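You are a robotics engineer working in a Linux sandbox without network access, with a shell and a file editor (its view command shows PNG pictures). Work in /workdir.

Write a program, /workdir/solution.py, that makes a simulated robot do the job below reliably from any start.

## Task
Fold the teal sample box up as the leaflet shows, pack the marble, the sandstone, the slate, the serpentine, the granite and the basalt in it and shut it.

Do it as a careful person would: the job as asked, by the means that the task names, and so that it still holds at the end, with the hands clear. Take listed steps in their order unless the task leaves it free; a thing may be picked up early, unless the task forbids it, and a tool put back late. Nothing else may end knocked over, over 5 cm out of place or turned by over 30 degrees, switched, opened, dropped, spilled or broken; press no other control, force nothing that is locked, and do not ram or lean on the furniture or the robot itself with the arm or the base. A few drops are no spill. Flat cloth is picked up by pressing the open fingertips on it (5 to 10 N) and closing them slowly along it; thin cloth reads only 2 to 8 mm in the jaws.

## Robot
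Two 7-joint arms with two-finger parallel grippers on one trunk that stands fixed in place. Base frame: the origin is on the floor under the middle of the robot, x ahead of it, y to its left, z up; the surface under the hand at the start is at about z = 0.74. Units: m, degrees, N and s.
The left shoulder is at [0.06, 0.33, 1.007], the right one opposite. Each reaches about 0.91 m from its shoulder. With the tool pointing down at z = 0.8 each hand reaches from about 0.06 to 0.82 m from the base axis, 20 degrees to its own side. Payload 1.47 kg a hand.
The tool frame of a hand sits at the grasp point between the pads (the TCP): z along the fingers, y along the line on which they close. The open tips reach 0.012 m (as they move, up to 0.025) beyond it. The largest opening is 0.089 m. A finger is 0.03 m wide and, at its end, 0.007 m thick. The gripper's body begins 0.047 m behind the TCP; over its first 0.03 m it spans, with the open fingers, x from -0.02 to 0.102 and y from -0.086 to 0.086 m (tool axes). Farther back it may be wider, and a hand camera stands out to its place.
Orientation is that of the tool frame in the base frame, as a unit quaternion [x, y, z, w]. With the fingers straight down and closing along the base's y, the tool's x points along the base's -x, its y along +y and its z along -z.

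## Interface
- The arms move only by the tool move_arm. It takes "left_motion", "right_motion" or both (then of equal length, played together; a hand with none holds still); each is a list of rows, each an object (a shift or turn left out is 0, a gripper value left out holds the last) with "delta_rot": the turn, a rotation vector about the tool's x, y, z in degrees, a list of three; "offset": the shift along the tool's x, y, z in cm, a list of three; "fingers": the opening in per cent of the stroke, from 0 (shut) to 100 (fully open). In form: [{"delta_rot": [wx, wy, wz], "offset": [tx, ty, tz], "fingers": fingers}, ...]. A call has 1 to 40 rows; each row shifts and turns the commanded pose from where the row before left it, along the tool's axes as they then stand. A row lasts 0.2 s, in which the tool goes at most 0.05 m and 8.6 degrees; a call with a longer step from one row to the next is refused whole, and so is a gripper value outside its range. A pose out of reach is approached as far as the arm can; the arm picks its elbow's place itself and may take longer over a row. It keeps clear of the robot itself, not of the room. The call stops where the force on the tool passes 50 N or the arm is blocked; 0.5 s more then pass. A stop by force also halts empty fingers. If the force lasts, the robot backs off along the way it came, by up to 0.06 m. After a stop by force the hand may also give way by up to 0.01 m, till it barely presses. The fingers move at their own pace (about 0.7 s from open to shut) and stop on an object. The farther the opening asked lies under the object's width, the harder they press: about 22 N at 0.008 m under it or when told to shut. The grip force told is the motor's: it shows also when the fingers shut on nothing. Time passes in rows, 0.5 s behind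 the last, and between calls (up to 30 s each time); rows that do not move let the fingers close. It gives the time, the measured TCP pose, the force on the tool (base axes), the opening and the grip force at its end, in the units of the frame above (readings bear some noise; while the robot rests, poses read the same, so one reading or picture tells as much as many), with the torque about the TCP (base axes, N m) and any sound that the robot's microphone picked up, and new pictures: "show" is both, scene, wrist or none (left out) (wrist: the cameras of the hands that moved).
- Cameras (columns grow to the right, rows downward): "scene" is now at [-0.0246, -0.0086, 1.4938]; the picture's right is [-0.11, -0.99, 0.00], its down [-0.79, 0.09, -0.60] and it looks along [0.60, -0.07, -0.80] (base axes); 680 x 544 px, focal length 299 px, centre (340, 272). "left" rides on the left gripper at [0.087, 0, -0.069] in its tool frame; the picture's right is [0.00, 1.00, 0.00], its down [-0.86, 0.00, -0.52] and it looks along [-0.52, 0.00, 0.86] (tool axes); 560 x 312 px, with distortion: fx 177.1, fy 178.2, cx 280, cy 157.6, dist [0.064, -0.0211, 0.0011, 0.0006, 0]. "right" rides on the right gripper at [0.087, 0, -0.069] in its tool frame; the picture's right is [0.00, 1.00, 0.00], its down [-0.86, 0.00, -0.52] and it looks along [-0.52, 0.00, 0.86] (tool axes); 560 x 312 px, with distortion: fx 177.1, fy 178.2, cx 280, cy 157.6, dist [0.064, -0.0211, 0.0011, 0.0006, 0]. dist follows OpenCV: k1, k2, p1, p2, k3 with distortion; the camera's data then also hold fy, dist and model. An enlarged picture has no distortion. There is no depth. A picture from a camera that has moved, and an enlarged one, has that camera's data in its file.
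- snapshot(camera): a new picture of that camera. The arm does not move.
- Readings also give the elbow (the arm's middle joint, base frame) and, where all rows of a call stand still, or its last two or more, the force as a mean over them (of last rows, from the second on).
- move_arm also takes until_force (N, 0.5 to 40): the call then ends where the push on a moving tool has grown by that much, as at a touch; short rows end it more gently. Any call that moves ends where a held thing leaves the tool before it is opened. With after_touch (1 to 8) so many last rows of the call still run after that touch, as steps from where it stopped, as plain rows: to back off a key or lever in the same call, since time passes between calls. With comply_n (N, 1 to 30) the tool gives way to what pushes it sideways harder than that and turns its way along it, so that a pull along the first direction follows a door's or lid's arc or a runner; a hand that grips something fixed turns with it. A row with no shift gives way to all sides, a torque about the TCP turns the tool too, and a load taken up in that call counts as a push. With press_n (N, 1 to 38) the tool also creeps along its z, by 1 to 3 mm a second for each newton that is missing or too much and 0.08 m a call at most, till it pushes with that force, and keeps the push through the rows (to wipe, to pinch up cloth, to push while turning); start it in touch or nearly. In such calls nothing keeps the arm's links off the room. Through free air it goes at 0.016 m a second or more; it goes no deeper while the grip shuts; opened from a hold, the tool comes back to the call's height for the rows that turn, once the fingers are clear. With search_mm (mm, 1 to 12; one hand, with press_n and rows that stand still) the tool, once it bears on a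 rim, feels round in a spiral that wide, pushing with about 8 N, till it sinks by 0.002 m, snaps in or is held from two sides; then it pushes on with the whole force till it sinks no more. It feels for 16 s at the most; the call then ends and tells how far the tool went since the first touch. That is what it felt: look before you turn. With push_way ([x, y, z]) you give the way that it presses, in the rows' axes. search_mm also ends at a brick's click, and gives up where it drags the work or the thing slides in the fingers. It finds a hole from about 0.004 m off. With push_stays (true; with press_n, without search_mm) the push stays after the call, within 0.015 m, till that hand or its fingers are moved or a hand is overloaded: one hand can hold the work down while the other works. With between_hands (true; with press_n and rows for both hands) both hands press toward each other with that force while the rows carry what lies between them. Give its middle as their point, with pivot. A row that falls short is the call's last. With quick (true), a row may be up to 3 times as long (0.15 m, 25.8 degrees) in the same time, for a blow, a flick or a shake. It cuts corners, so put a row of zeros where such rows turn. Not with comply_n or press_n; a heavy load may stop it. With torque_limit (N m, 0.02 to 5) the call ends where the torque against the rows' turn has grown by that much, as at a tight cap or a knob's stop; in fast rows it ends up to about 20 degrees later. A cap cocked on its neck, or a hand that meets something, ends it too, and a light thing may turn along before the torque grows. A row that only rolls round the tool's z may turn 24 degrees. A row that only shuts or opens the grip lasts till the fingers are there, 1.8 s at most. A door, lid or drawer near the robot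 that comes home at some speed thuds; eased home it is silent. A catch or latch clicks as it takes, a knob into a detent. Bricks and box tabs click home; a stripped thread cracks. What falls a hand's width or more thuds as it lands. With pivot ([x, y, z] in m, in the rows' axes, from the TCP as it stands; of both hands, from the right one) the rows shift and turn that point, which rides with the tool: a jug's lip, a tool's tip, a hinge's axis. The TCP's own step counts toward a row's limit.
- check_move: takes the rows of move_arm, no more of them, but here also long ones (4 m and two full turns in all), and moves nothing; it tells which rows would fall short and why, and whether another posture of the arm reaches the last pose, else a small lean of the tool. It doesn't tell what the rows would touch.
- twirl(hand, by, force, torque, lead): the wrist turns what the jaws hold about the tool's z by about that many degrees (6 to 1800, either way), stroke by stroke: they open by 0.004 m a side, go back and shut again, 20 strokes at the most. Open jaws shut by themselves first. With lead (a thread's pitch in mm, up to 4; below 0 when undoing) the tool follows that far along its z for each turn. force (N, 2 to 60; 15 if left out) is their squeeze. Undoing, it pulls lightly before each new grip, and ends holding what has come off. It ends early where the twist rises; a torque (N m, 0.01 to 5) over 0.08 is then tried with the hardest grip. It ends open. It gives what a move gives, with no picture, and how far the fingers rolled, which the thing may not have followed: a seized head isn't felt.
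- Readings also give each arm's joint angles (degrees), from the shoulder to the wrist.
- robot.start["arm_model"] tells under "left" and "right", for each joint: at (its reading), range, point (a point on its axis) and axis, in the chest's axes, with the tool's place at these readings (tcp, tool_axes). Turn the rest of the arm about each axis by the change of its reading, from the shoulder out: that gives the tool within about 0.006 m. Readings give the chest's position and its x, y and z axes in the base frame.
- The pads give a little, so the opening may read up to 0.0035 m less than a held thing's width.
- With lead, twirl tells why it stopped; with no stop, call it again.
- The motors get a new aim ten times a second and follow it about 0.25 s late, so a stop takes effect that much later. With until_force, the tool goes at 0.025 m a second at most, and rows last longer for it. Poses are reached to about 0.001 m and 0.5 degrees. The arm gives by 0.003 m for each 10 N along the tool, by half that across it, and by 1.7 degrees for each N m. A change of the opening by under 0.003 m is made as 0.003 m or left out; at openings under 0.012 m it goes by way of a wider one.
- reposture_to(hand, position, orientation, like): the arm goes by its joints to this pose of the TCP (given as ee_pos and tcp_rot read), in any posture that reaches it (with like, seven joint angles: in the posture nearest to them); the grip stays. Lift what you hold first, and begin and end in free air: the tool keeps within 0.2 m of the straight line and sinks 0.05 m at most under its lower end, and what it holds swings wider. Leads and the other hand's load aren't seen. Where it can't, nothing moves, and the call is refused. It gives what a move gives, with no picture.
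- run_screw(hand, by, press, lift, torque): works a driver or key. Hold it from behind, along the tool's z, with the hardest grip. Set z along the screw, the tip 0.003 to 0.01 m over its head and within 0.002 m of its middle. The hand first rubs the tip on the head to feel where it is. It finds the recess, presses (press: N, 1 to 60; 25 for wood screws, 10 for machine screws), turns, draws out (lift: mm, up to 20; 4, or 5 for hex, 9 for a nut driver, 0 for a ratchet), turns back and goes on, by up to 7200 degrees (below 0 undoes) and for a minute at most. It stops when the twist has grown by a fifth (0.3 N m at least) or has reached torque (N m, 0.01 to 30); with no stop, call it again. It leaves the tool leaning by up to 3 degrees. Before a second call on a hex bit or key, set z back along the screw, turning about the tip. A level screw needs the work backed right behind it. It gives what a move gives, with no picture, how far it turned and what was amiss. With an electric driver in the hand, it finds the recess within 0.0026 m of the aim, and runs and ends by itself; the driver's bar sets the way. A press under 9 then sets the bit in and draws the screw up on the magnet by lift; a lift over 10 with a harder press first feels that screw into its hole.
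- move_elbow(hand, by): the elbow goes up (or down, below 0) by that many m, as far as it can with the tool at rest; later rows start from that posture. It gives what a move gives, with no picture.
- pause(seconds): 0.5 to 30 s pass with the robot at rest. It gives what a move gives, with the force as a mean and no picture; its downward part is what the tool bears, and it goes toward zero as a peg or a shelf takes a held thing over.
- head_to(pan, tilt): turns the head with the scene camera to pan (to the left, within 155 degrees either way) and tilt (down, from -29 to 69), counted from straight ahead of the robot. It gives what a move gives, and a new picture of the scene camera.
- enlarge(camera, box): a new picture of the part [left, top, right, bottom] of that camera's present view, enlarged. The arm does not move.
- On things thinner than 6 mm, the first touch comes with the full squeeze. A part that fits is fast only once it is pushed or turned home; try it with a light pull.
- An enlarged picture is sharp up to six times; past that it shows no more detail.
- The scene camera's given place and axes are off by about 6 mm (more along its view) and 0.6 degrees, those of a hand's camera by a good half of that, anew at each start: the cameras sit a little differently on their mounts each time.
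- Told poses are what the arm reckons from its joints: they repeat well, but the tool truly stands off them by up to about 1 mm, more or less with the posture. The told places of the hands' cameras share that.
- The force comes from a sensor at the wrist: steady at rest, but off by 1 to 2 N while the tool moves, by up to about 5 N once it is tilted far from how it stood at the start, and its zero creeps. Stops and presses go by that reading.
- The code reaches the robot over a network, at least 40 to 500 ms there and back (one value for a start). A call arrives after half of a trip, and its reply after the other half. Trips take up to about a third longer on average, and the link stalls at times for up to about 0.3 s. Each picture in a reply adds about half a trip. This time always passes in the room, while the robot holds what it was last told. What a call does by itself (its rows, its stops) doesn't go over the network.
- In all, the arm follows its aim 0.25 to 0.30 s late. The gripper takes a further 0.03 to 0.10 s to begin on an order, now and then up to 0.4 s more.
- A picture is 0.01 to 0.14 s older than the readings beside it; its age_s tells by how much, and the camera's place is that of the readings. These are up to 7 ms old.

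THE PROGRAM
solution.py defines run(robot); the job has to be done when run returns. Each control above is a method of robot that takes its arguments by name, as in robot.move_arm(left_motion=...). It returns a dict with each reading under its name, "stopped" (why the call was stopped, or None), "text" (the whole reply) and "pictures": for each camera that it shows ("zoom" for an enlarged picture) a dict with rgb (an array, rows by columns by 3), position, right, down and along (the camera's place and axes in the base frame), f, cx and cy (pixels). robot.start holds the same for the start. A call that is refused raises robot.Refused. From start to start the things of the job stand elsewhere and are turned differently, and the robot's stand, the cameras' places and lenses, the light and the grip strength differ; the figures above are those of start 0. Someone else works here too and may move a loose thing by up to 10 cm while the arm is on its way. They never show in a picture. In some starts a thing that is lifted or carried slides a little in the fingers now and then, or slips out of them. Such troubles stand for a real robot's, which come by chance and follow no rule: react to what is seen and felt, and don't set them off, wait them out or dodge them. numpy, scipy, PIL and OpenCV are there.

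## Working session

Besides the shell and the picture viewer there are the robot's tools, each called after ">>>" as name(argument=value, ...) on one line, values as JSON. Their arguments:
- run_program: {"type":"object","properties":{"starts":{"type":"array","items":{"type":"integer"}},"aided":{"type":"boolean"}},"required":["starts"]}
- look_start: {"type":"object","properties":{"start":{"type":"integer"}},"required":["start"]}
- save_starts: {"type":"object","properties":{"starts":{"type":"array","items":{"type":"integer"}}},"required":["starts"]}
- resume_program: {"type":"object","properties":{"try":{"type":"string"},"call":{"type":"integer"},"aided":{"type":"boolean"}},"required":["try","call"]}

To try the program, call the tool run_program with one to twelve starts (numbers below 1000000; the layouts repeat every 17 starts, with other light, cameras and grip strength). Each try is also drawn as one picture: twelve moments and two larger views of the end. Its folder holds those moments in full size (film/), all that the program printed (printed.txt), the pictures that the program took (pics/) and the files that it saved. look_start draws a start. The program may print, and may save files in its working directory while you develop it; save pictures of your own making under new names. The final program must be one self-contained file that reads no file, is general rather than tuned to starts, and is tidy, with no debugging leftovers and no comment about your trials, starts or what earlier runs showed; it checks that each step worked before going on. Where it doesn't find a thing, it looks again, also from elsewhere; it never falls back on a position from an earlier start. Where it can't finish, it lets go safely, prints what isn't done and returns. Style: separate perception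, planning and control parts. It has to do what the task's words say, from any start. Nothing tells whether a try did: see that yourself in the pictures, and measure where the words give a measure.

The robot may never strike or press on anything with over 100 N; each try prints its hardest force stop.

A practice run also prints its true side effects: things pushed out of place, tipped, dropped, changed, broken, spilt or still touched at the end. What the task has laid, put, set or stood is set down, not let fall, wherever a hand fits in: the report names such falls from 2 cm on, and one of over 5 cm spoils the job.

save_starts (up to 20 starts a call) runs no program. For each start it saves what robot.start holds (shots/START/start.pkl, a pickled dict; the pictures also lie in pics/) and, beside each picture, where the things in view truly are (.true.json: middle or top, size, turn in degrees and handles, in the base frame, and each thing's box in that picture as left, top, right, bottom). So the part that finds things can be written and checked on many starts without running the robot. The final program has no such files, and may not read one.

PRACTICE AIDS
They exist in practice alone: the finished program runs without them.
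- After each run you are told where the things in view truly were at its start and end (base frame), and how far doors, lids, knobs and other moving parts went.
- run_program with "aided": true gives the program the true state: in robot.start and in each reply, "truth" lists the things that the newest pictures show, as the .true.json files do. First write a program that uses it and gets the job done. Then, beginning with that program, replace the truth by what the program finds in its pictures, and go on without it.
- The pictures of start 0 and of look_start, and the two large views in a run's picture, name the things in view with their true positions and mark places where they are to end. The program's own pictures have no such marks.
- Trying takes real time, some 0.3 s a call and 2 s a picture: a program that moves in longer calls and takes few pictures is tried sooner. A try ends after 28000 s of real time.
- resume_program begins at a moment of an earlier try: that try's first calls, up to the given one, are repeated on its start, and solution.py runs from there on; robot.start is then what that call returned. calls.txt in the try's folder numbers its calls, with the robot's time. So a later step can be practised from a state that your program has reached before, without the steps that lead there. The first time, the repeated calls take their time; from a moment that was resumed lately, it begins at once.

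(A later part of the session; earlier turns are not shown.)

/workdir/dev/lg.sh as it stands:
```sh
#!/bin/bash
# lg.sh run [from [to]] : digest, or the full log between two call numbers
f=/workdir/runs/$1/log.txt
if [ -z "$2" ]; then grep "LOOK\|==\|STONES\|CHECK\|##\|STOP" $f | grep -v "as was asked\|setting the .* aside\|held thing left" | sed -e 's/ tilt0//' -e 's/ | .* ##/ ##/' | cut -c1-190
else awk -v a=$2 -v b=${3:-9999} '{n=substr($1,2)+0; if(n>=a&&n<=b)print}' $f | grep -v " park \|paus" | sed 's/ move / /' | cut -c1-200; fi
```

```bash
cd /workdir && dev/lg.sh 081_start1040 | grep -v STONES | tail -40; grep -n "" runs/081_start1046/log.txt | sed -n '/shutting the lid/,$p' | cut -c1-230 | head -70
```

```text
[237] == packing the marble (421s)
[251] CHECK noted marb[485.6  33.8] [55. 40. 20.] [26.1 62.3  3. ] -89 True [None, None]
[255] LOOK (470.1,-31.3,739.8,9.5) sup0.95 fw=91 wt=84 iw=93 bw=37 ls=91 lfe=91 lbe=92 rs=90 rfe=91 rbe=94
[257] == packing the sandstone (446s)
[271] CHECK noted sand[505.8 -87.2] [55. 40. 20.] [ 26. -61.   3.] 89 True [None, None]
[275] LOOK (470.2,-31.8,739.8,9.5) sup0.95 fw=90 wt=84 iw=93 bw=37 ls=92 lfe=91 lbe=92 rs=90 rfe=91 rbe=94
[277] == packing the slate (467s)
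[291] CHECK noted slat[457.8 -96.4] [55. 40. 20.] [-22.9 -61.7   3. ] -89 True [None, None]
[295] LOOK (470.2,-32.5,739.8,9.6) sup0.95 fw=90 wt=84 iw=93 bw=38 ls=92 lfe=91 lbe=92 rs=89 rfe=91 rbe=94
[297] == packing the serpentine (488s)
[311] CHECK noted serp[438.7  23.6] [55. 40. 20.] [-21.7  60.6   3. ] 89 True [None, None]
[315] LOOK (470.3,-32.3,739.8,9.5) sup0.95 fw=90 wt=84 iw=93 bw=38 ls=91 lfe=91 lbe=92 rs=89 rfe=91 rbe=94
[317] == packing the granite (511s)
[331] CHECK noted gran[452.7 -35. ] [55. 40. 20.] [-17.8   0.3   3. ] -89 True [None, None]
[335] LOOK (469.0,-32.3,739.8,9.6) sup0.95 fw=90 wt=84 iw=93 bw=38 ls=91 lfe=91 lbe=92 lw=-2 rs=89 rfe=91 rbe=94
[337] == packing the basalt (540s)
[354] LOOK (469.0,-32.4,739.8,9.6) sup0.95 fw=90 wt=84 iw=93 bw=38 ls=92 lfe=91 lbe=92 lw=-2 rs=89 rfe=91 rbe=94
[372] CHECK noted basa[497.5 -28. ] [55. 40. 20.] [28.9 -0.3  3. ] -90 True [None, None]
[376] LOOK (469.0,-32.4,739.8,9.6) sup0.95 fw=90 wt=84 iw=93 bw=38 ls=92 lfe=91 lbe=92 lw=-3 rs=89 rfe=91 rbe=94
[376] == packing the marble (608s)
[376] == packing the sandstone (608s)
[376] == packing the slate (608s)
[376] == packing the serpentine (608s)
[376] == packing the granite (608s)
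[376] == packing the basalt (608s)
[376] == folding the left wing and the right wing (609s)
[376] == setting the box straight (609s)
[389] LOOK (479.7,-29.6,739.8,-0.0) sup0.95 fw=90 wt=84 iw=93 bw=38 ls=90 lfe=91 lbe=93 lw=-3 rs=89 rfe=91 rbe=94
[404] LOOK (478.5,-29.7,739.8,-0.0) sup0.95 fw=90 wt=84 iw=93 bw=39 ls=90 lfe=91 lbe=93 lw=56 rs=89 rfe=91 rbe=94 rw=56
[404] == folding the tuck flap (657s)
[404] == setting the box straight (657s)
[417] LOOK (477.0,-29.6,739.8,-0.4) sup0.95 fw=90 wt=84 iw=93 bw=44 tf=67 ls=90 lfe=91 lbe=93 lw=55 rs=89 rfe=91 rbe=94 rw=56
[417] == lowering the wings into the box (684s)
[417] == setting the box straight (684s)
[433] CHECK lid back wall=91.9>91.9/None lid=65.4>66.6/None tuck flap=66.8>66.8/None [-1.2 -0.9  0. ]
[436] LOOK (473.3,-30.4,739.8,-0.4) sup0.68 fw=91 wt=84 iw=93 bw=92 lid=67 tf=67 ls=90 lfe=91 lbe=93 lw=91 rs=89 rfe=91 rbe=94 rw=91
[436] == shutting the lid (724s)
[436] == lowering the wings into the box (724s)
[455] CHECK lid back wall=91.1>90.8/None lid=95.0>89.3/None tuck flap=89.0>89.0/None [-1.9 -1.   0. ]
[458] LOOK (472.4,-30.3,739.8,-0.1) sup0.58 fw=90 wt=84 iw=93 bw=91 lid=89 tf=89 ls=90 lfe=91 lbe=93 lw=88 rs=91 rfe=91 rbe=94 rw=88
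377:[437] == shutting the lid (682s)
378:[437] == lowering the wings into the box (682s)
379:[438] move approach | l13 [105.3  19.6 149.7] F[ 0.7 -0.3 -0.2] g0.0
380:[440] move shut_lid | l26 [105.4  10.5  25.3] F[ 0.5 -0.2 -0.5] g0.0
381:[441] move shut_lid | l4 [84.9 11.3 25. ] F[ 0.6 -0.3 -0.5] g0.0
382:[442] move approach | r13 [-42.6  -9.6 152.9] F[ 0.   0.  -0.5] g56.0
383:[443] move shut_lid | r11 [-43.1 -10.1 100.7] F[ 0.4 -0.2 -0.4] g56.0
384:[444] move shut_lid | r34 [-28.9  -9.6  88.3] F[-1.8 -1.3  2.2] g29.1 STOP stopped in row 15 (right hand): the force on the tool changed by as much as was asked; the commanded pose now 
385:[445] move back_out | r39 [-104.4 -442.6  233.8] F[ 0.1  0.2 -0.6] g0.0
386:[446] move back_out | l40 [-58.1 378.  214.2] F[ 0.6 -0.6 -0.2] g0.0
387:[447] move back_out | l3 [-113.6  498.4  236.5] F[ 0.6 -0.7 -0.3] g0.0
388:[448] move park | l1 [-113.2  498.1  236.4] F[ 0.4 -0.7 -0.3] g0.0
389:[449] move park | r1 [-104.3 -442.3  233.8] F[ 0.3 -0.3 -0.5] g0.0
390:[450] move park | l1 [-113.2  498.1  236.4] F[ 0.5 -0.6 -0.3] g0.0
391:[452] move park | r1 [-104.4 -442.4  233.8] F[ 0.5 -0.3 -0.6] g0.0
392:[455] move approach | r13 [  -0.6 -149.2  109.7] F[ 0.2 -0.4 -0.2] g88.8
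393:[456] CHECK lid back wall=87.5>89.2/None lid=68.8>67.9/None tuck flap=59.0>59.0/None [ 1.5 -0.6  0. ]
394:[457] move park | r1 [  -1.2 -149.7  141.7] F[ 0.1  0.2 -0.8] g88.8
395:[458] move park | r12 [-105.3 -442.3  235.2] F[ 0.6  0.4 -0.9] g0.0
396:[459] LOOK (469.5,-28.9,739.9,-0.6) sup0.58 fw=89 wt=84 iw=93 bw=89 lid=68 tf=59 ls=90 lfe=92 lbe=93 lw=85 rs=89 rfe=92 rbe=92 rw=91
397:[459] == lowering the wings into the box (720s)
398:[460] move approach | l13 [104.8  19.5 149.6] F[ 0.6 -0.5 -0.4] g0.0
399:[462] move shut_lid | l26 [104.7  10.5  25.5] F[ 0.6 -0.6 -0.1] g0.0
400:[463] move shut_lid | l4 [84.5 10.3 24.7] F[ 0.6 -0.6 -0.3] g0.0
401:[464] move approach | r13 [-44.   -9.5 152.1] F[ 0.4  0.  -0.3] g55.2
402:[465] move shut_lid | r11 [-43.2 -10.1 100.3] F[ 1.   0.4 -0.6] g55.2
403:[466] move shut_lid | r34 [-54.2  -9.3  53.8] F[ 0.  -1.2  3. ] g62.1
404:[467] paus wait
405:[468] move rise | r2 [-53.9  -9.5 133.9] F[ 0.3 -0.1  0.2] g61.6
406:[469] move shut_lid | l8 [105.   20.5 150.7] F[ 0.9 -0.7 -0.2] g0.0
407:[470] move park | l1 [105.   20.3 150.6] F[ 0.7 -0.7 -0.4] g0.0
408:[471] move park | r1 [-53.5  -9.9 134.2] F[ 0.5  0.  -0.6] g61.6
409:[472] move park | l12 [-115.6  498.   235.4] F[ 0.7 -0.7 -0.5] g0.0
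410:[474] move park | r12 [-106.  -442.   236.6] F[0.3 0.2 0.4] g0.0
411:[478] move approach | r13 [   0.2 -149.7  110. ] F[ 0.6 -0.7  0. ] g88.8
412:[479] CHECK lid back wall=89.3>89.5/None lid=89.5>91.0/None tuck flap=89.0>89.0/None [0.1 0.1 0. ]
413:[480] move park | r1 [  -1.5 -150.4  140.7] F[ 0.2 -0.1 -0.4] g88.8
414:[481] move park | r12 [-105.7 -442.7  235.4] F[ 0.3 -0.3 -0.5] g0.0
415:[482] LOOK (468.8,-28.3,739.9,-0.5) sup0.71 fw=89 wt=84 iw=93 bw=89 lid=91 tf=89 ls=91 lfe=92 lbe=93 lw=88 rs=89 rfe=92 rbe=92 rw=88
```

```bash
cd /workdir && grep -n "" runs/081_start1040/log.txt | sed -n '/packing the granite (5/,/packing the marble (6/p' | cut -c1-200; cat src/d_plan.py
```

```text
263:[317] == packing the granite (511s)
264:[319] move approach | l13 [261.8 203.9  49.2] F[ 0.8 -0.1  0.4] g56.6
265:[320] check gran[694.5 213.4] [261.8 205.1   0. ]
266:[321] move pick_up | l9 [262.1 205.6   8.1] F[0.4 0.3 0.1] g56.2
267:[322] move open | l3 [261.9 205.3   5.9] F[0.1 0.3 0.2] g40.2
268:[323] move set_down | l4 [261.6 206.   69.3] F[ 0.3  0.1 -1.2] g40.2
269:[324] move set_down | l18 [-18.3  -0.1  69.5] F[ 0.3  0.6 -1.4] g40.2
270:[326] move set_down | l11 [-18.9   0.2  16.9] F[ 0.2  0.1 -1. ] g40.2
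271:[327] move set_down | l6 [-18.7  -0.8   8.9] F[0.3 0.5 0.2] g40.2 STOP stopped in row 6 (left hand): the force on the tool changed by as much as was asked; the commanded pose now li
272:[328] move open | l3 [-18.7  -0.8   9.2] F[0.1 0.3 0.1] g43.3
273:[329] move set_down | l3 [-18.6  -0.4  33.8] F[ 0.3  0.2 -0.1] g43.3
274:[330] move set_down | l2 [-19.2   0.3  63. ] F[ 0.3  0.4 -0.1] g56.6
275:[331] check gran[452.7 -35. ] [-17.8   0.3   3. ]
276:[331] CHECK noted gran[452.7 -35. ] [55. 40. 20.] [-17.8   0.3   3. ] -89 True [None, None]
277:[332] move park | l3 [-19.3   0.1 166.9] F[ 0.5  0.4 -0.1] g56.6
278:[333] move park | l12 [-23.8 512.6 235.9] F[ 0.3  0.1 -0.1] g0.0
279:[335] LOOK (469.0,-32.3,739.8,9.6) sup0.95 fw=90 wt=84 iw=93 bw=38 ls=91 lfe=91 lbe=92 lw=-2 rs=89 rfe=91 rbe=94
280:[337] STONES basa[ 576.1 -385.5]
281:[337] == packing the basalt (540s)
282:[339] move approach | r15 [  46.4 -367.3   47.3] F[1.  0.4 0.5] g56.6
283:[340] check basa[ 574.8 -385.1] [  45.6 -365.5    0. ]
284:[341] move pick_up | r9 [  45.5 -367.2    7.8] F[1.2 0.1 0.4] g56.6
285:[342] move open | r3 [  45.8 -367.3    5.9] F[1.3 0.1 1. ] g40.2
286:[343] move set_down | r4 [  44.5 -367.3   69.6] F[ 1.3  0.2 -1. ] g40.2
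287:[344] move set_down | r40 [ 39.5 -74.8  68.3] F[ 0.8  0.1 -0.9] g40.2
288:[345] move set_down | r5 [37.5 -1.7 68.4] F[ 1.2  0.3 -0.9] g40.2
289:[347] move set_down | r11 [37.8 -2.3 27.5] F[ 0.9  0.1 -0.9] g40.2 STOP stopped in row 10 (right hand): the force on the tool changed by as much as was asked; the commanded pose now 
290:[348] move back_out | r40 [  45.  -256.3   69.4] F[ 1.1  0.4 -1. ] g40.2
291:[349] move back_out | r40 [ -64.6 -390.3  200.8] F[ 1.1  0.2 -0.3] g56.6
292:[350] move back_out | r6 [-177.9 -414.1  235.2] F[1.  0.2 0.1] g0.0
293:[351] move park | r1 [-177.9 -414.1  235.1] F[ 1.2  0.4 -0.2] g0.0
294:[352] move park | r1 [-177.9 -414.1  235.2] F[1.  0.3 0.2] g0.0
295:[354] LOOK (469.0,-32.4,739.8,9.6) sup0.95 fw=90 wt=84 iw=93 bw=38 ls=92 lfe=91 lbe=92 lw=-2 rs=89 rfe=91 rbe=94
296:[356] STONES basa[ 576.3 -382.4]
297:[358] move approach | r15 [  47.7 -362.3   47. ] F[0.6 0.1 0. ] g56.6
298:[359] check basa[ 574.9 -381.7] [  46.4 -362.     0. ]
299:[360] move pick_up | r9 [  46.2 -362.2    8.5] F[0.9 0.3 0. ] g56.6
300:[361] move open | r3 [  46.5 -362.3    6.5] F[1.5 0.  1.1] g40.2
301:[362] move set_down | r4 [  45.3 -361.9   70.2] F[ 0.7  0.3 -1.5] g40.2
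302:[363] move set_down | r40 [ 39.7 -72.9  70. ] F[ 0.9  0.1 -1.2] g40.2
303:[364] move set_down | r5 [37.9 -0.2 70.3] F[ 0.8  0.2 -1.1] g40.2
304:[366] move set_down | r11 [37.5 -0.3 17.6] F[ 1.  -0.2 -0.9] g40.2
305:[367] move set_down | r5 [28.9 -0.6 12.6] F[ 1.2  0.2 -1.1] g40.2
306:[368] move set_down | r4 [29.2 -0.5  9.5] F[ 1.2  0.2 -0.2] g40.2 STOP stopped in row 4 (right hand): the force on the tool changed by as much as was asked; the commanded pose now l
307:[369] move open | r3 [29.2 -0.5  9.8] F[1.  0.  0.1] g43.3
308:[370] move set_down | r3 [28.7 -0.7 34.7] F[ 1.2  0.2 -0.2] g43.3
309:[371] move set_down | r2 [28.5 -0.1 63.3] F[ 1.   0.  -0.2] g56.6
310:[372] check basa[497.5 -28. ] [28.9 -0.3  3. ]
311:[372] CHECK noted basa[497.5 -28. ] [55. 40. 20.] [28.9 -0.3  3. ] -90 True [None, None]
312:[373] move park | r3 [ 28.5  -0.3 166.1] F[ 0.8  0.3 -0.1] g56.6
313:[374] move park | r13 [-181.5 -413.6  235. ] F[ 1.1  0.3 -0.1] g0.0
314:[376] LOOK (469.0,-32.4,739.8,9.6) sup0.95 fw=90 wt=84 iw=93 bw=38 ls=92 lfe=91 lbe=92 lw=-3 rs=89 rfe=91 rbe=94
315:[376] == packing the marble (608s)

# ======================================================================================================================
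# Planning
# ======================================================================================================================

Pose = namedtuple("Pose", "place axes opening")
Grip = namedtuple("Grip", "effort hand across sense lean width opening")
Slot = namedtuple("Slot", "origin yaw across slide")

ENDS, SIDES = 0, 1
FULL_GAP, FINGER_HALF, FINGER_BACK = 88.8, 15.5, 13.5
SHOULDER, WRIST_BACK, WRIST_OFFSET, ARM_SPAN = np.array([60.0, 330.0, 1007.0]), 247.0, 76.0, 641.0

# The camera, the housing opposite it and the wrist: the lowest and the highest x, |y| and z in the tool's frame.
HAND_BLOCKS = [(30, 0, -101, 106, 25, -66), (-57, 0, -123, -20, 35, -83), (-50, 0, -260, 50, 50, -123)]

# The outer four slots are filled with the fingers at the stone's ends, then the middle two with them at its sides.
# The last stone is lowered farther back and slid forward, as there is no room for a finger in front of its slot.
SLOT_GROUPS = ([Slot((u, v, CARD), 90, ENDS, 0) for u in (26, -23) for v in (61, -61)],
               [Slot((-19, 0, CARD), 90, SIDES, 0)], [Slot((29, 0, CARD), 90, SIDES, 9)])

# The room in the box that the tuck flap and the wings leave free: its lowest and its highest u, v and w.
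ROOM = np.array([(-50, -101, 0), (59, 101, 48)])

# Where a side is held to tip the box over either end: u, w and the hand's lean. Near that end it takes least twist.
PITCH_GRIP = {FRONT: (-36, 18, -20), BACK: (42, 26, 46)}

# The lid's gapes: under the first it hangs over the box, over the second the tuck flap can swing in past the front
# wall, and under the third that flap can only be inside.
HALF_OPEN, FLAP_ROOM, FLAP_INSIDE = 70, 20, 7


def tip_depth(gap):
    """How far the fingertips reach beyond the TCP at this opening."""
    return np.sqrt(55 ** 2 - (gap / 2 - 9) ** 2) - 29.3


def tool_axes(fingers, camera):
    """The tool's axes, from the way that the fingers point and the side that the camera is on."""
    z = unit(fingers)
    x = unit(camera - (z @ camera) * z)
    return np.column_stack([x, np.cross(z, x), z])


def outward(s, tilt=0):
    """Closing along u, with the camera, and by the tilt the wrist, toward side s."""
    return tool_axes((0, -s * sin(tilt), -cos(tilt)), (0, s, 0))


def leaning(lean):
    """Closing along v, with the camera toward the lid and the wrist leaning toward the front."""
    return tool_axes((sin(lean), 0, -cos(lean)), (1, 0, 0))


def tip_pose(frame, point, axes, gap=0, opening=None, x=0):
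    """The pose that has the middle between the fingertips, or their edge at x, at a point of the frame."""
    axes = frame.axes @ axes
    return Pose(frame.point(*point) - axes @ (x, 0, tip_depth(gap)), axes, gap if opening is None else opening)


def raised(pose, height):
    return pose._replace(place=pose.place + height * UP)


def lifted(pose, level):
    """The pose raised till the fingertips are not under that level."""
    return raised(pose, max(0, level - pose.place[2] - tip_depth(0) * pose.axes[2, 2]))


def park_pose(s):
    return Pose(np.array([360.0, s * 470.0, 1000.0]), leaning(0), 0)


def between(first, second, share):
    twist = Rotation.from_matrix(first.axes.T @ second.axes).as_rotvec()
    return Pose(first.place + share * (second.place - first.place),
                first.axes @ Rotation.from_rotvec(share * twist).as_matrix(), second.opening)


def by_stroke(strokes):
    """From each hand's strokes, the hands' paths for each stroke."""
    return [dict(zip(strokes, paths)) for paths in zip(*strokes.values())]


def strain(s, pose):
    """How near the pose lies to the arm's limits, which are at 1."""
    camera, fingers = pose.axes[:, 0], pose.axes[:, 2]
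    arm = pose.place - WRIST_BACK * fingers - SHOULDER * (1, s, 1)
    across = arm - (arm @ fingers) * fingers
    span = np.hypot(np.linalg.norm(across) - WRIST_OFFSET, arm @ fingers)
    roll = np.degrees(np.arccos(np.clip(min(unit(across) @ camera, 0.9 * camera[0]), -1, 1)))
    return max(1 - (ARM_SPAN - span) / 90, (roll - 100) / 70, (300 - span) / 100, 0)


def clearance(poses, gap, points, held=None):
    """The least distance from the points to the hand, and to the stone that it holds, at these poses."""
    half, tip = gap / 2, tip_depth(gap)
    body = max(52, half + 42)
    fingers = [(-FINGER_HALF, half, tip - 40, FINGER_HALF, half + 7, tip),
               (-8, half, tip - 40, 8, half + FINGER_BACK, tip - 8),
               (-FINGER_HALF, 0, tip - 52, FINGER_HALF, half + 20, tip - 40),
               (-FINGER_HALF, 0, -47, FINGER_HALF, body, tip - 52)]
    blocks = [*fingers, (-20, 0, -150, 30, body, -47), *HAND_BLOCKS]
    if held:
        blocks.append((-held / 2, 0, tip - 14, held / 2, half, tip + 6))
    low, high = np.split(np.array(blocks)[:, None], 2, axis=2)
    least = 100.0
    for pose in poses:
        local = (points - pose.place) @ pose.axes
        local[:, 1] = np.abs(local[:, 1])
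        local = local[np.all((local > (-160, -1, -360)) & (local < (210, 190, 130)), axis=1)]
        outside = np.maximum(low - local, local - high)
        distances = np.linalg.norm(np.maximum(outside, 0), axis=2) + np.minimum(outside.max(2), 0)
        least = distances.min(initial=least)
    return least


def awkwardness(s, poses, gap, points, room=10):
    """The strain of the poses, and more for each mm by which the hand has less than that room."""
    return max(strain(s, pose) for pose in poses) + 0.25 * max(0, room - clearance(poses, gap, points))


def card_points(box):
    """Points all over the panels other than the floor."""
    grid = np.mgrid[-176:284:7, -161:162:7].reshape(2, -1).T
    flat = np.vstack([grid, MODEL.points])
    owner = np.r_[MODEL.panel_at(grid), MODEL.owner]
    flat, owner = flat[owner > 0], owner[owner > 0]
    axes, shifts = (part[owner] for part in box.placements())
    return np.einsum("nij,nj->ni", axes, np.column_stack([flat, np.full(len(flat), CARD / 2)])) + shifts


def stone_points(stones):
    grid = np.mgrid[-0.5:0.5:9j, -0.5:0.5:7j, 0.4:1:2j].reshape(3, -1).T
    return np.vstack([np.zeros((0, 3))] + [stone.origin + (grid * stone.size) @ stone.axes.T for stone in stones])


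def floor_corners(box):
    return box.corners(["floor"])


def slide_path(box, place, grip):
    """Takes a hand that holds the box along with it to another place."""
    path = []
    for share in np.linspace(0, 1, 9):
        swing = turn(UP, share * (place.yaw - box.yaw))
        middle = box.origin + share * (place.origin - box.origin)
        path.append(Pose(middle + swing @ (grip.place - box.origin), swing @ grip.axes, grip.opening))
    return path


def calibration_poses(box, s):
    """Three poses out of which a hand's camera sees the whole flat blank, each from another side."""
    middle = Frame(box.point(50, 0, 0), 0)
    return [Pose(middle.point(*place), axes, FULL_GAP) for place, axes in (
        ((-30, s * 70, 240), outward(s)), ((-20, s * 120, 220), tool_axes((0, -s * sin(25), -cos(25)), (1, 0, 0))),
        ((-90, 0, 240), tool_axes((sin(15), 0, -cos(15)), (0, -s, 0))))]


# ---- Sides and ears --------------------------------------------------------------------------------------------------

def floor_hold(box, s, u, w):
    return tip_pose(box, (u, s * 45, w), outward(s, 12))


def side_finger(box, s, u, v, w):
    """The shut fingers with their narrow face toward the side, their inner edge at v."""
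    return tip_pose(box, (u, s * v, w), outward(s), x=-FINGER_HALF)


def side_place(box, s, points):
    """Where along the side the finger has the most room beside the card's edge."""
    return max(range(-50, 51, 10),
               key=lambda u: min(clearance([side_finger(box, s, u, SIDE_EDGE + 5, 0)], 0, points), 10) - abs(u) / 50)


def edge_arc(box, s, u, edge, table):
    """The way of the side's edge as it starts to rise."""
    heights = [0.7, 1.4, 2.1, 2.8, 3.6, 4.6, 6, *np.arange(8, 29, 2.6)]
    return [side_finger(box, s, u, edge - 50 + np.sqrt(50 ** 2 - w * w), table + w) for w in heights]


def side_strokes(box, s, u, hinge, table, top):
    """From under the lifted edge to upright, on to the top angle, and back."""
    def against(angle, radius):
        return side_finger(box, s, u, hinge + radius * cos(angle) + 1.5 * sin(angle),
                           table + 1.5 + radius * sin(angle) - 1.5 * cos(angle))

    def under(angle):
        return side_finger(box, s, u, hinge + 51 * cos(angle) + 1.5 * sin(angle),
                           table + 1.5 + 48 * (sin(angle) - sin(14)))

    up = [side_finger(box, s, u, hinge + 55, table + 1.5)] + [under(angle) for angle in range(14, 91, 4)]
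    over = [against(angle, 40) for angle in np.linspace(100, top, 12)]
    back = [against(angle, 41) for angle in np.linspace(top - 10, 90, 7)] + [side_finger(box, s, u, 140, 42)]
    return up, over, back


def side_grip(box, s, u, w, lean):
    """Over the side wall, astride it, and closing on it."""
    def at(v, rise, gap):
        return tip_pose(box, (u, s * v, w + rise), leaning(lean), gap)

    return at(116, 70 - w, 44), at(116, 0, 44), [at(113.5, 0, 24), at(SIDE_HINGE, 0, 12)] + [at(SIDE_HINGE, 0, 0)] * 2


def ear_strokes(box, s, end, pinch):
    """Down beside the ear, round with it till it lies along the side, pinching the two together, and away."""
    def at(inward, along, gap, w=8, swing=90):
        middle = (EAR_HINGE[end] - end * along, s * (SIDE_HINGE - inward), w) + gap / 2 * np.array(
            [-end * cos(swing), s * sin(swing), 0])
        return tip_pose(box, middle, turn(UP, end * s * (90 - swing)) @ leaning(0), gap)

    def pushing(angle, w=8):
        swing = np.clip(angle + 10, 10, 90)
        inward = 45 * sin(angle) - 1.5 * cos(angle) - 7 * sin(swing) - FINGER_HALF * cos(swing)
        along = -45 * cos(angle) - 1.5 * sin(angle) + 7 * cos(swing) - FINGER_HALF * sin(swing)
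        return at(inward, along, np.interp(angle, (50, 85), (0, 54)), w, swing)

    rest = min(box.folds[f"{HAND[s]} {END[end]} ear"], -13)
    down = [pushing(rest - 14, w) for w in (70, 22)]
    sweep = [pushing(rest - 6, 20)] + [pushing(angle) for angle in np.linspace(rest - 3, 90, 14)]
    sweep += [at(42, -6, 56), at(39, 5, 52), at(35, 14, 42), at(28, 21, 32)]
    squeeze = [at(21, 26, 22.5)] + [at(pinch - 1.5, 30, pinch)] * 2
    away = [at(28, 21, 36), at(39, 5, 54), at(42, -15, 56), at(42, -25, 56), at(42, -25, 56, 85)]
    return down, sweep, squeeze, away


# ---- Front and back wall ---------------------------------------------------------------------------------------------

def pitch_path(box, s, end, top, draw=0):
    """Tips the box, held by a side, up over one end's hinge, so that the table bends that crease.

    On the way up, it is drawn so many mm toward its other end.
    """
    hinge, grip = box.point(end * WALL_HINGE, 0, CARD / 2), side_grip(box, s, *PITCH_GRIP[end])[2][-1]
< truncated lines 290-330 >
...over its top till the inner wall hangs inside."""
    outline = np.array([(7, 0), (-7, 0), (FINGER_BACK, 8), (-FINGER_BACK, 8)])

    def at(u, w):
        return tip_pose(box, (u, s * 30, w), outward(s, 15), x=FINGER_HALF)

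    def pushing(angle):
        top = min(90, angle - min(12, angle / 2))
        radius, normal = 30 + 6 * min(1, angle / 90), np.array([-cos(angle), sin(angle)])
        touch = np.array([-WALL_HINGE + 7.5 * sin(top) + radius * sin(angle),
                          52 + 7.5 * cos(top) + radius * cos(angle)])
        return at(*(touch + normal * (1.5 + np.max(outline @ -normal)) - (2 * np.clip((angle - 50) / 40, 0, 1), 0)))

    rest = min(box.folds["front wall"], 30)
    up = [at(-WALL_HINGE - FINGER_BACK - 107 * cos(angle) - 1.5 * sin(angle), max(107 * sin(angle) - 23, 5))
          for angle in np.linspace(rest, 88, 17)]
    down = [at(-192, 70), at(-192, max(107 * sin(rest) - 23, 5))]
    return down, up, [pushing(angle) for angle in range(5, 161, 5)], [at(-30, 14), at(-24, 7)]


def pinch_strokes(box, s):
    """Astride the doubled front wall, squeezing its foot with a little rocking, off it again and onto its top."""
    def at(u, w, gap, opening=None, lean=0):
        return tip_pose(box, (u, s * 78, w), tool_axes((sin(lean), 0, -cos(lean)), (0, s, 0)), gap, opening)

    down = [at(-51, 80, 52), at(-51, 15, 52), at(-50, 6, 52)]
    squeeze = [at(-52, 6, 36)] * 3 + [at(-55, 6, 24, 22)] * 4 + [at(-58, 6, 18, 0)] * 6 + [at(-59, 6, 16, 0)] * 6
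    rock = [at(-59, 7, 16, 0, 5)] * 6 + [at(-59, 7.5, 16, 0, 8)] * 4 + [at(-59, 6, 16, 0)] * 6
    off = [at(-62.5, 7, 12)] * 3 + [at(-62.5, 7, 20)] * 3
    onto = [at(-62.5, 65, 20)] + [at(-60, 65, 0)] * 3 + [at(-60, 57, 0)]
    return down, squeeze, rock, off, onto


# ---- Stones ----------------------------------------------------------------------------------------------------------

def stone_pose(stone, grip, w, opening=None):
    """The grip on the stone, with the fingertips w above its foot. A leaning hand reaches farther."""
    camera = grip.sense * np.array((0, 1, 0) if grip.across == ENDS else (1, 0, 0))
    tips = w * UP + sin(grip.lean) * (12 * camera + 13 * UP)
    axes = tool_axes(sin(grip.lean) * camera - cos(grip.lean) * UP, camera)
    return tip_pose(stone, tips, axes, grip.width, opening or grip.opening)


def best_grip(stone, hands, ways, leans, points):
    """The easiest grip on the stone with one of these hands, across one of these ways, at one of these leans."""
    def rated(grip):
        poses = [stone_pose(stone, grip, w) for w in (6, 30, 60, 170)]
        effort = awkwardness(grip.hand, poses, grip.opening, points, 4)
        return grip._replace(effort=effort + (grip.width + 16 - grip.opening) / 40 + grip.lean / 100)

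    return min(rated(Grip(0, s, across, sense, lean, stone.size[across], stone.size[across] + spare))
               for s, across, sense, lean, spare in itertools.product(hands, ways, (1, -1), leans, (16, 9)))


def fits_in(stone):
    """Whether a stone, given in the box frame, is inside the box and out of the lid's way."""
    points = stone_points([stone])
    return bool(np.all((points > ROOM[0]) & (points < ROOM[1])))


def free_slots(size, packed):
    """The next slots with room for a stone and the fingers; failing the usual ones, those on top of packed stones."""
    def free(slot):
        stone = Stone(np.add(slot.origin, (slot.slide, 0, 0)), slot.yaw, size)
        pose = stone_pose(stone, Grip(0, LEFT, slot.across, 1, 0, size[slot.across], 0), 6)
        room = clearance([pose], size[slot.across], stone_points(packed), size[1 - slot.across])
        return room > 0.5 and fits_in(stone.but(slot.origin, slot.yaw))

    tops = [Slot(stone.origin + (stone.size[2] + 1) * UP, stone.yaw, ENDS, 0) for stone in packed]
    for group in (*SLOT_GROUPS, tops):
        if any(map(free, group)):
            return list(filter(free, group))
    raise Trouble("there is no room left in the box")


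def plan_packing(stone, box, slots, points):
    """The easiest grip and slot for the stone, with how it is to lie there; None if all are too hard."""
    options = []
    for s, slot, half_turn in itertools.product(HAND, slots, (0, 180)):
        grip = best_grip(stone, [s], [slot.across], [0], points)
        goal = stone.but(slot.origin, slot.yaw + half_turn).put_in(box)
        effort = max(grip.effort, strain(s, stone_pose(goal, grip, 6)))
        crossings = int(s * slot.origin[1] < 0) + int(s * box.local(stone.origin)[1] < 0)
        if effort < 0.95:
            options.append((effort + 0.3 * crossings - slot.origin[0] / 1000, len(options), (grip, goal, slot.slide)))
    return min(options)[2] if options else None


def peering_pose(place, points):
    """The hand and the pose that most easily have the camera look down on a place; None if it is out of reach."""
    options = []
    for s, height, camera in itertools.product(HAND, (110, 170), np.array([(1, 0, 0), (0, 1, 0), (0, -1, 0)])):
        pose = Pose(place + height * UP - 35 * camera, tool_axes(-UP, camera), FULL_GAP)
        effort = awkwardness(s, [pose, raised(pose, 50)], FULL_GAP, points)
        if effort < 1:
            options.append((effort + height / 200, len(options), (s, pose)))
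    return min(options)[2] if options else None


def carry_path(s, start, end, box, width, length, points):
    """The lowest way on which the held stone and the hand keep clear, round the lid if need be."""
    first, last = box.local(start.place), box.local(end.place)
    wide = np.sign(first[1]) * max(250, abs(first[1]))
    headings = [np.degrees(np.arctan2(pose.axes[1, 0], pose.axes[0, 0])) for pose in (start, end)]
    routes = ([], [(last[0], wide)], [(first[0], wide), (last[0], wide)])
    options = []
    for rise, via in itertools.product((30, 64, 90, 130, 170), routes):
        corners = np.array([first[:2], *via, last[:2]])
        run = np.r_[0, np.cumsum(np.linalg.norm(np.diff(corners, axis=0), axis=1))]
        count = int(max(run[-1] / 30, abs(headings[1] - headings[0]) / 8)) + 2
        path = [Pose(box.point(*(np.interp(share * run[-1], run, axis) for axis in corners.T), first[2] + rise),
                     turn(UP, min(1, share / 0.8) * (headings[1] - headings[0])) @ start.axes, start.opening)
                for share in np.linspace(0, 1, count)]
        lack = max(0, 8 - clearance(path, width, points, length))
        options.append((lack + 50 * max(0, max(strain(s, pose) for pose in path) - 1), len(options), path))
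        if options[-1][0] == 0:
            break
    return min(options)[2]


def free_spot(stone, s, box, table, others):
    """The place on the table, within the hand's easy reach, where the stone is least in anything's way."""
    shifts = np.mgrid[-300:301:20, -300:301:20, 0:1].reshape(3, -1).T
    places = np.array([*stone.origin[:2], table.height]) + shifts
    taken = np.vstack([card_points(box), box.origin, stone_points(others)])
    room = np.minimum(KDTree(taken[:, :2]).query(places[:, :2])[0], table.margin(places) + 10)
    crowding = np.maximum(0, 80 - room) + 0.2 * np.maximum(0, 275 - s * box.local(places)[:, 1])
    for index in np.argsort(crowding + np.linalg.norm(shifts, axis=1) / 100):
        if room[index] > 48 and strain(s, Pose(places[index] + 30 * UP, leaning(0), 0)) < 0.3:
            return stone.but(places[index], stone.yaw)
    raise Trouble("there is no free place on the table")


# ---- Lid -------------------------------------------------------------------------------------------------------------

def on_lid(wall, lid, along, off=0):
    """(u, w) of a point of the lid, along it from its hinge and off it to the inside; both slopes from the table."""
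    return np.array([WALL_HINGE + WALL * cos(wall) + along * cos(lid) - off * sin(lid),
                     CARD / 2 + WALL * sin(wall) + along * sin(lid) + off * cos(lid)])


def slope(box):
    """The mean slope of the open back wall and lid."""
    return box.folds["back wall"] + 0.7 * box.folds["lid"]


def wing_strokes(box, s, top):
    """Down behind the wing, up with it till the lid stands, gripping it, folding it in, and letting go."""
    axes = tool_axes((0, -s * sin(20), -cos(20)), (0, -s, 0))
    hinge = on_lid(88, 90, 80)

    def behind(angle, gap, back=0, rise=0):
        u, w = on_lid(angle, angle, 107)
        depth = np.interp(angle, (40, 88), (20, 27))
        return tip_pose(box, (u + 1.5 + back - gap / 2, s * 137, w - depth + rise), axes, gap)

    def holding(angle, gap=3, opening=0, rise=0):
        swing = turn(UP, s * angle)
        tip = (hinge[0], s * WING_HINGE, hinge[1] + rise) + swing @ (0, s * 30, 0)
        return tip_pose(box, tip, swing @ axes, gap, opening)

    down = [behind(slope(box), 64, 14, 50), behind(slope(box), 64, 14)]
    up = [behind(angle, np.interp(angle, (40, 88), (64, 24))) for angle in np.linspace(slope(box), 88, 10)]
    grip = [holding(0, 10, 10)] + [holding(0)] * 3
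    fold = [holding(angle) for angle in np.linspace(0, top, 16)]
    away = [holding(angle) for angle in np.linspace(top, 57, 7)] + [holding(57, 3, 22)] * 3 + [holding(57, 22, 22, 85)]
    return down, up, grip, fold, away


def tuck_strokes(box, s, top):
    """Down behind the tuck flap, up with it, gripping it, folding it in, and letting go."""
    def axes(lean):
        return tool_axes((sin(lean), 0, -cos(lean)), (0, -s, 0))

    def behind(angle, gap, back=0, rise=0):
        u, w = on_lid(angle, angle, 164)
        lean = np.interp(angle, (45, 65), (10, 0))
        tip = (u + 1.5 + back, s * 20, w - np.interp(angle, (45, 65), (15, 20)) + rise)
        return tip_pose(box, tip - gap / 2 * np.array([cos(lean), 0, sin(lean)]), axes(lean), gap)

    def holding(angle, lean, gap=3, opening=0, radius=16):
        u, w = on_lid(angle, angle, LID - 2)
        return tip_pose(box, (u - radius * sin(lean), s * 20, w + radius * cos(lean)), axes(lean), gap, opening)

    down = [behind(slope(box), 80, 20, 45), behind(slope(box), 80, 20)]
    up = [behind(angle, np.interp(angle, (45, 65), (80, 30))) for angle in np.linspace(slope(box), 65, 5)]
    grip = [holding(65, 0, 16, 16, 20), holding(65, 0, 6, 6)] + [holding(65, 0)] * 3
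    fold = [holding(65 - 15 * share, (top - 40) * share) for share in np.linspace(0, 1, 14)]
    away = [holding(50, lean) for lean in np.linspace(top - 40, 28, 7)] + [holding(50, 28, 3, 26)] * 3
    return down, up, grip, fold, away + [holding(50, 28, 26, 26, 100)]


def lid_corner(box, s, point, lean, wing, back=0, arm=28):
    """Open fingers astride the lid's side edge: one behind the lid, the other holding the wing folded so far."""
    tilt = turn((0, -1, 0), lean)
    on_top = np.array([WING_HINGE - arm, -1.5 - back])
    on_wing = np.array([WING_HINGE + arm * cos(wing) + 1.5 * sin(wing), arm * sin(wing) - 1.5 * cos(wing)])
    across = unit(on_wing - on_top)
    out = np.array([across[1], -across[0]])

    def in_box(flat):
        return tilt @ (-flat[1], s * flat[0], 0)

    middle = (point[0], 0, point[1]) + in_box((on_top + on_wing) / 2 + FINGER_HALF * out)
    return tip_pose(box, middle, tool_axes(tilt @ -UP, in_box(out)), np.linalg.norm(on_wing - on_top))


def guide_strokes(box, s):
    """Down behind the lid's corner, up with it, forward with the wing inside the side wall, back a little and off."""
    def behind(angle, back=0, rise=0):
        point = on_lid(angle, angle, LID) + (0, rise - np.interp(angle, (45, 90), (18, 40)))
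        return lid_corner(box, s, point, np.interp(angle, (45, 75), (12, 0)), 25, back, 32)

    def guiding(lid, wing, back=0):
        return lid_corner(box, s, on_lid(90, lid, np.interp(lid, (115, 150), (80, 76))), min(lid - 90, 28), wing, back)

    if box.gape() < HALF_OPEN:
        start = min(180 - box.gape(), 165)
        down, up = [raised(guiding(start - 8, 55, 20), 50), guiding(start - 8, 55, 20)], [guiding(start, 55)]
    else:
        start = 90
        down = [behind(slope(box), 18, 55), behind(slope(box), 18)]
        up = [behind(angle) for angle in np.linspace(slope(box), 90, 10)] + [guiding(90, 40), guiding(90, 55)]
    forward = [guiding(start, wing) for wing in (70, 85, 96)]
    forward += [guiding(lid, np.interp(lid, (135, 145), (96, 94))) for lid in np.linspace(start, 165, 26)]
    away = [guiding(lid, 96) for lid in np.linspace(165, 156, 5)] + [guiding(156, 60)] * 3
    return down, up, forward, away + [guiding(146, 60, 2), guiding(136, 60, 6), guiding(122, 60, 30)]


def backstop(box, s):
    """Shut fingers down behind the back wall, and up to it."""
    axes = tool_axes((0, -s * sin(40), -cos(40)), (1, 0, 0))
    return [tip_pose(box, point, axes) for point in ((105, s * 20, 150), (105, s * 10, 25), (85, s * 10, 25))]


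def tongs(box, s, front, back):
    """The open fingertips at two points (u, w) a little to side s of the middle."""
    way = unit(back - front)
    u, w = (front + back) / 2
    return tip_pose(box, (u, s * 10, w), tool_axes((way[1], 0, -way[0]), (0, s, 0)), np.linalg.norm(back - front))


def shut_strokes(box, s):
    """Astride the lid's front edge, folding the flap under and lowering it behind the front wall, and pressing home."""
    def astride(gape, flap, rise=0):
        on_flap = on_lid(90, 180 - gape, LID + 25 * cos(flap) + 1.5 * sin(flap), 25 * sin(flap) - 1.5 * cos(flap))
        return tongs(box, s, on_flap + (0, rise), on_lid(90, 180 - gape, 90, -1.5) + (0, rise))

    def pressing(gape, gap, lean):
        on_top = on_lid(90, 180 - gape, 90, -1.5)
        return tongs(box, s, on_top - gap * np.array([cos(lean), sin(lean)]), on_top)

    gape = box.gape()
    press = [pressing(*state) for state in ((14, 48, 14), (12, 58, 8), (8, 62, 4), (3, 62, 0), (-0.7, 62, 0))]
    if gape < FLAP_INSIDE:
        return [raised(press[-1], 90), raised(press[-1], 8 + 2 * gape)], press[-1:]
    fold = [astride(gape + (26 - gape) * share ** 2, 40 + 88 * share) for share in np.linspace(0.1, 1, 10)]
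    fold += [astride(angle, 128) for angle in (23, 20, 17, 15)]
    return [astride(gape, 40, 60), astride(gape, 40, 8)], fold + press


def lid_view_pose(box, s):
    return tip_pose(box, (0, s * 150, 110), outward(s, 35), FULL_GAP)


def closing_place(box, table):
    """Where on the table both hands can best work the lid, clear of the leaflet."""
    leaflet = table.leaflet_points()

    def cost(place):
        there = Box([*place, box.origin[2]], 0, {"back wall": 38})
        reaches = [(s, wing_strokes(there, s, 90)[0] + guide_strokes(there, s)[0]) for s in HAND]
        reaches.append((RIGHT, tuck_strokes(there, RIGHT, 90)[0]))
        effort = max(awkwardness(s, poses, 80, leaflet, 25) for s, poses in reaches)
        overhang = max(0, 24 - table.margin(floor_corners(there)).min())
        return max(effort, 0.6) + overhang / 20 + np.linalg.norm(np.subtract(place, (480, -30))) / 500

    return box.but([*min(itertools.product(range(460, 541, 10), range(-90, 31, 15)), key=cost), box.origin[2]], 0)
```

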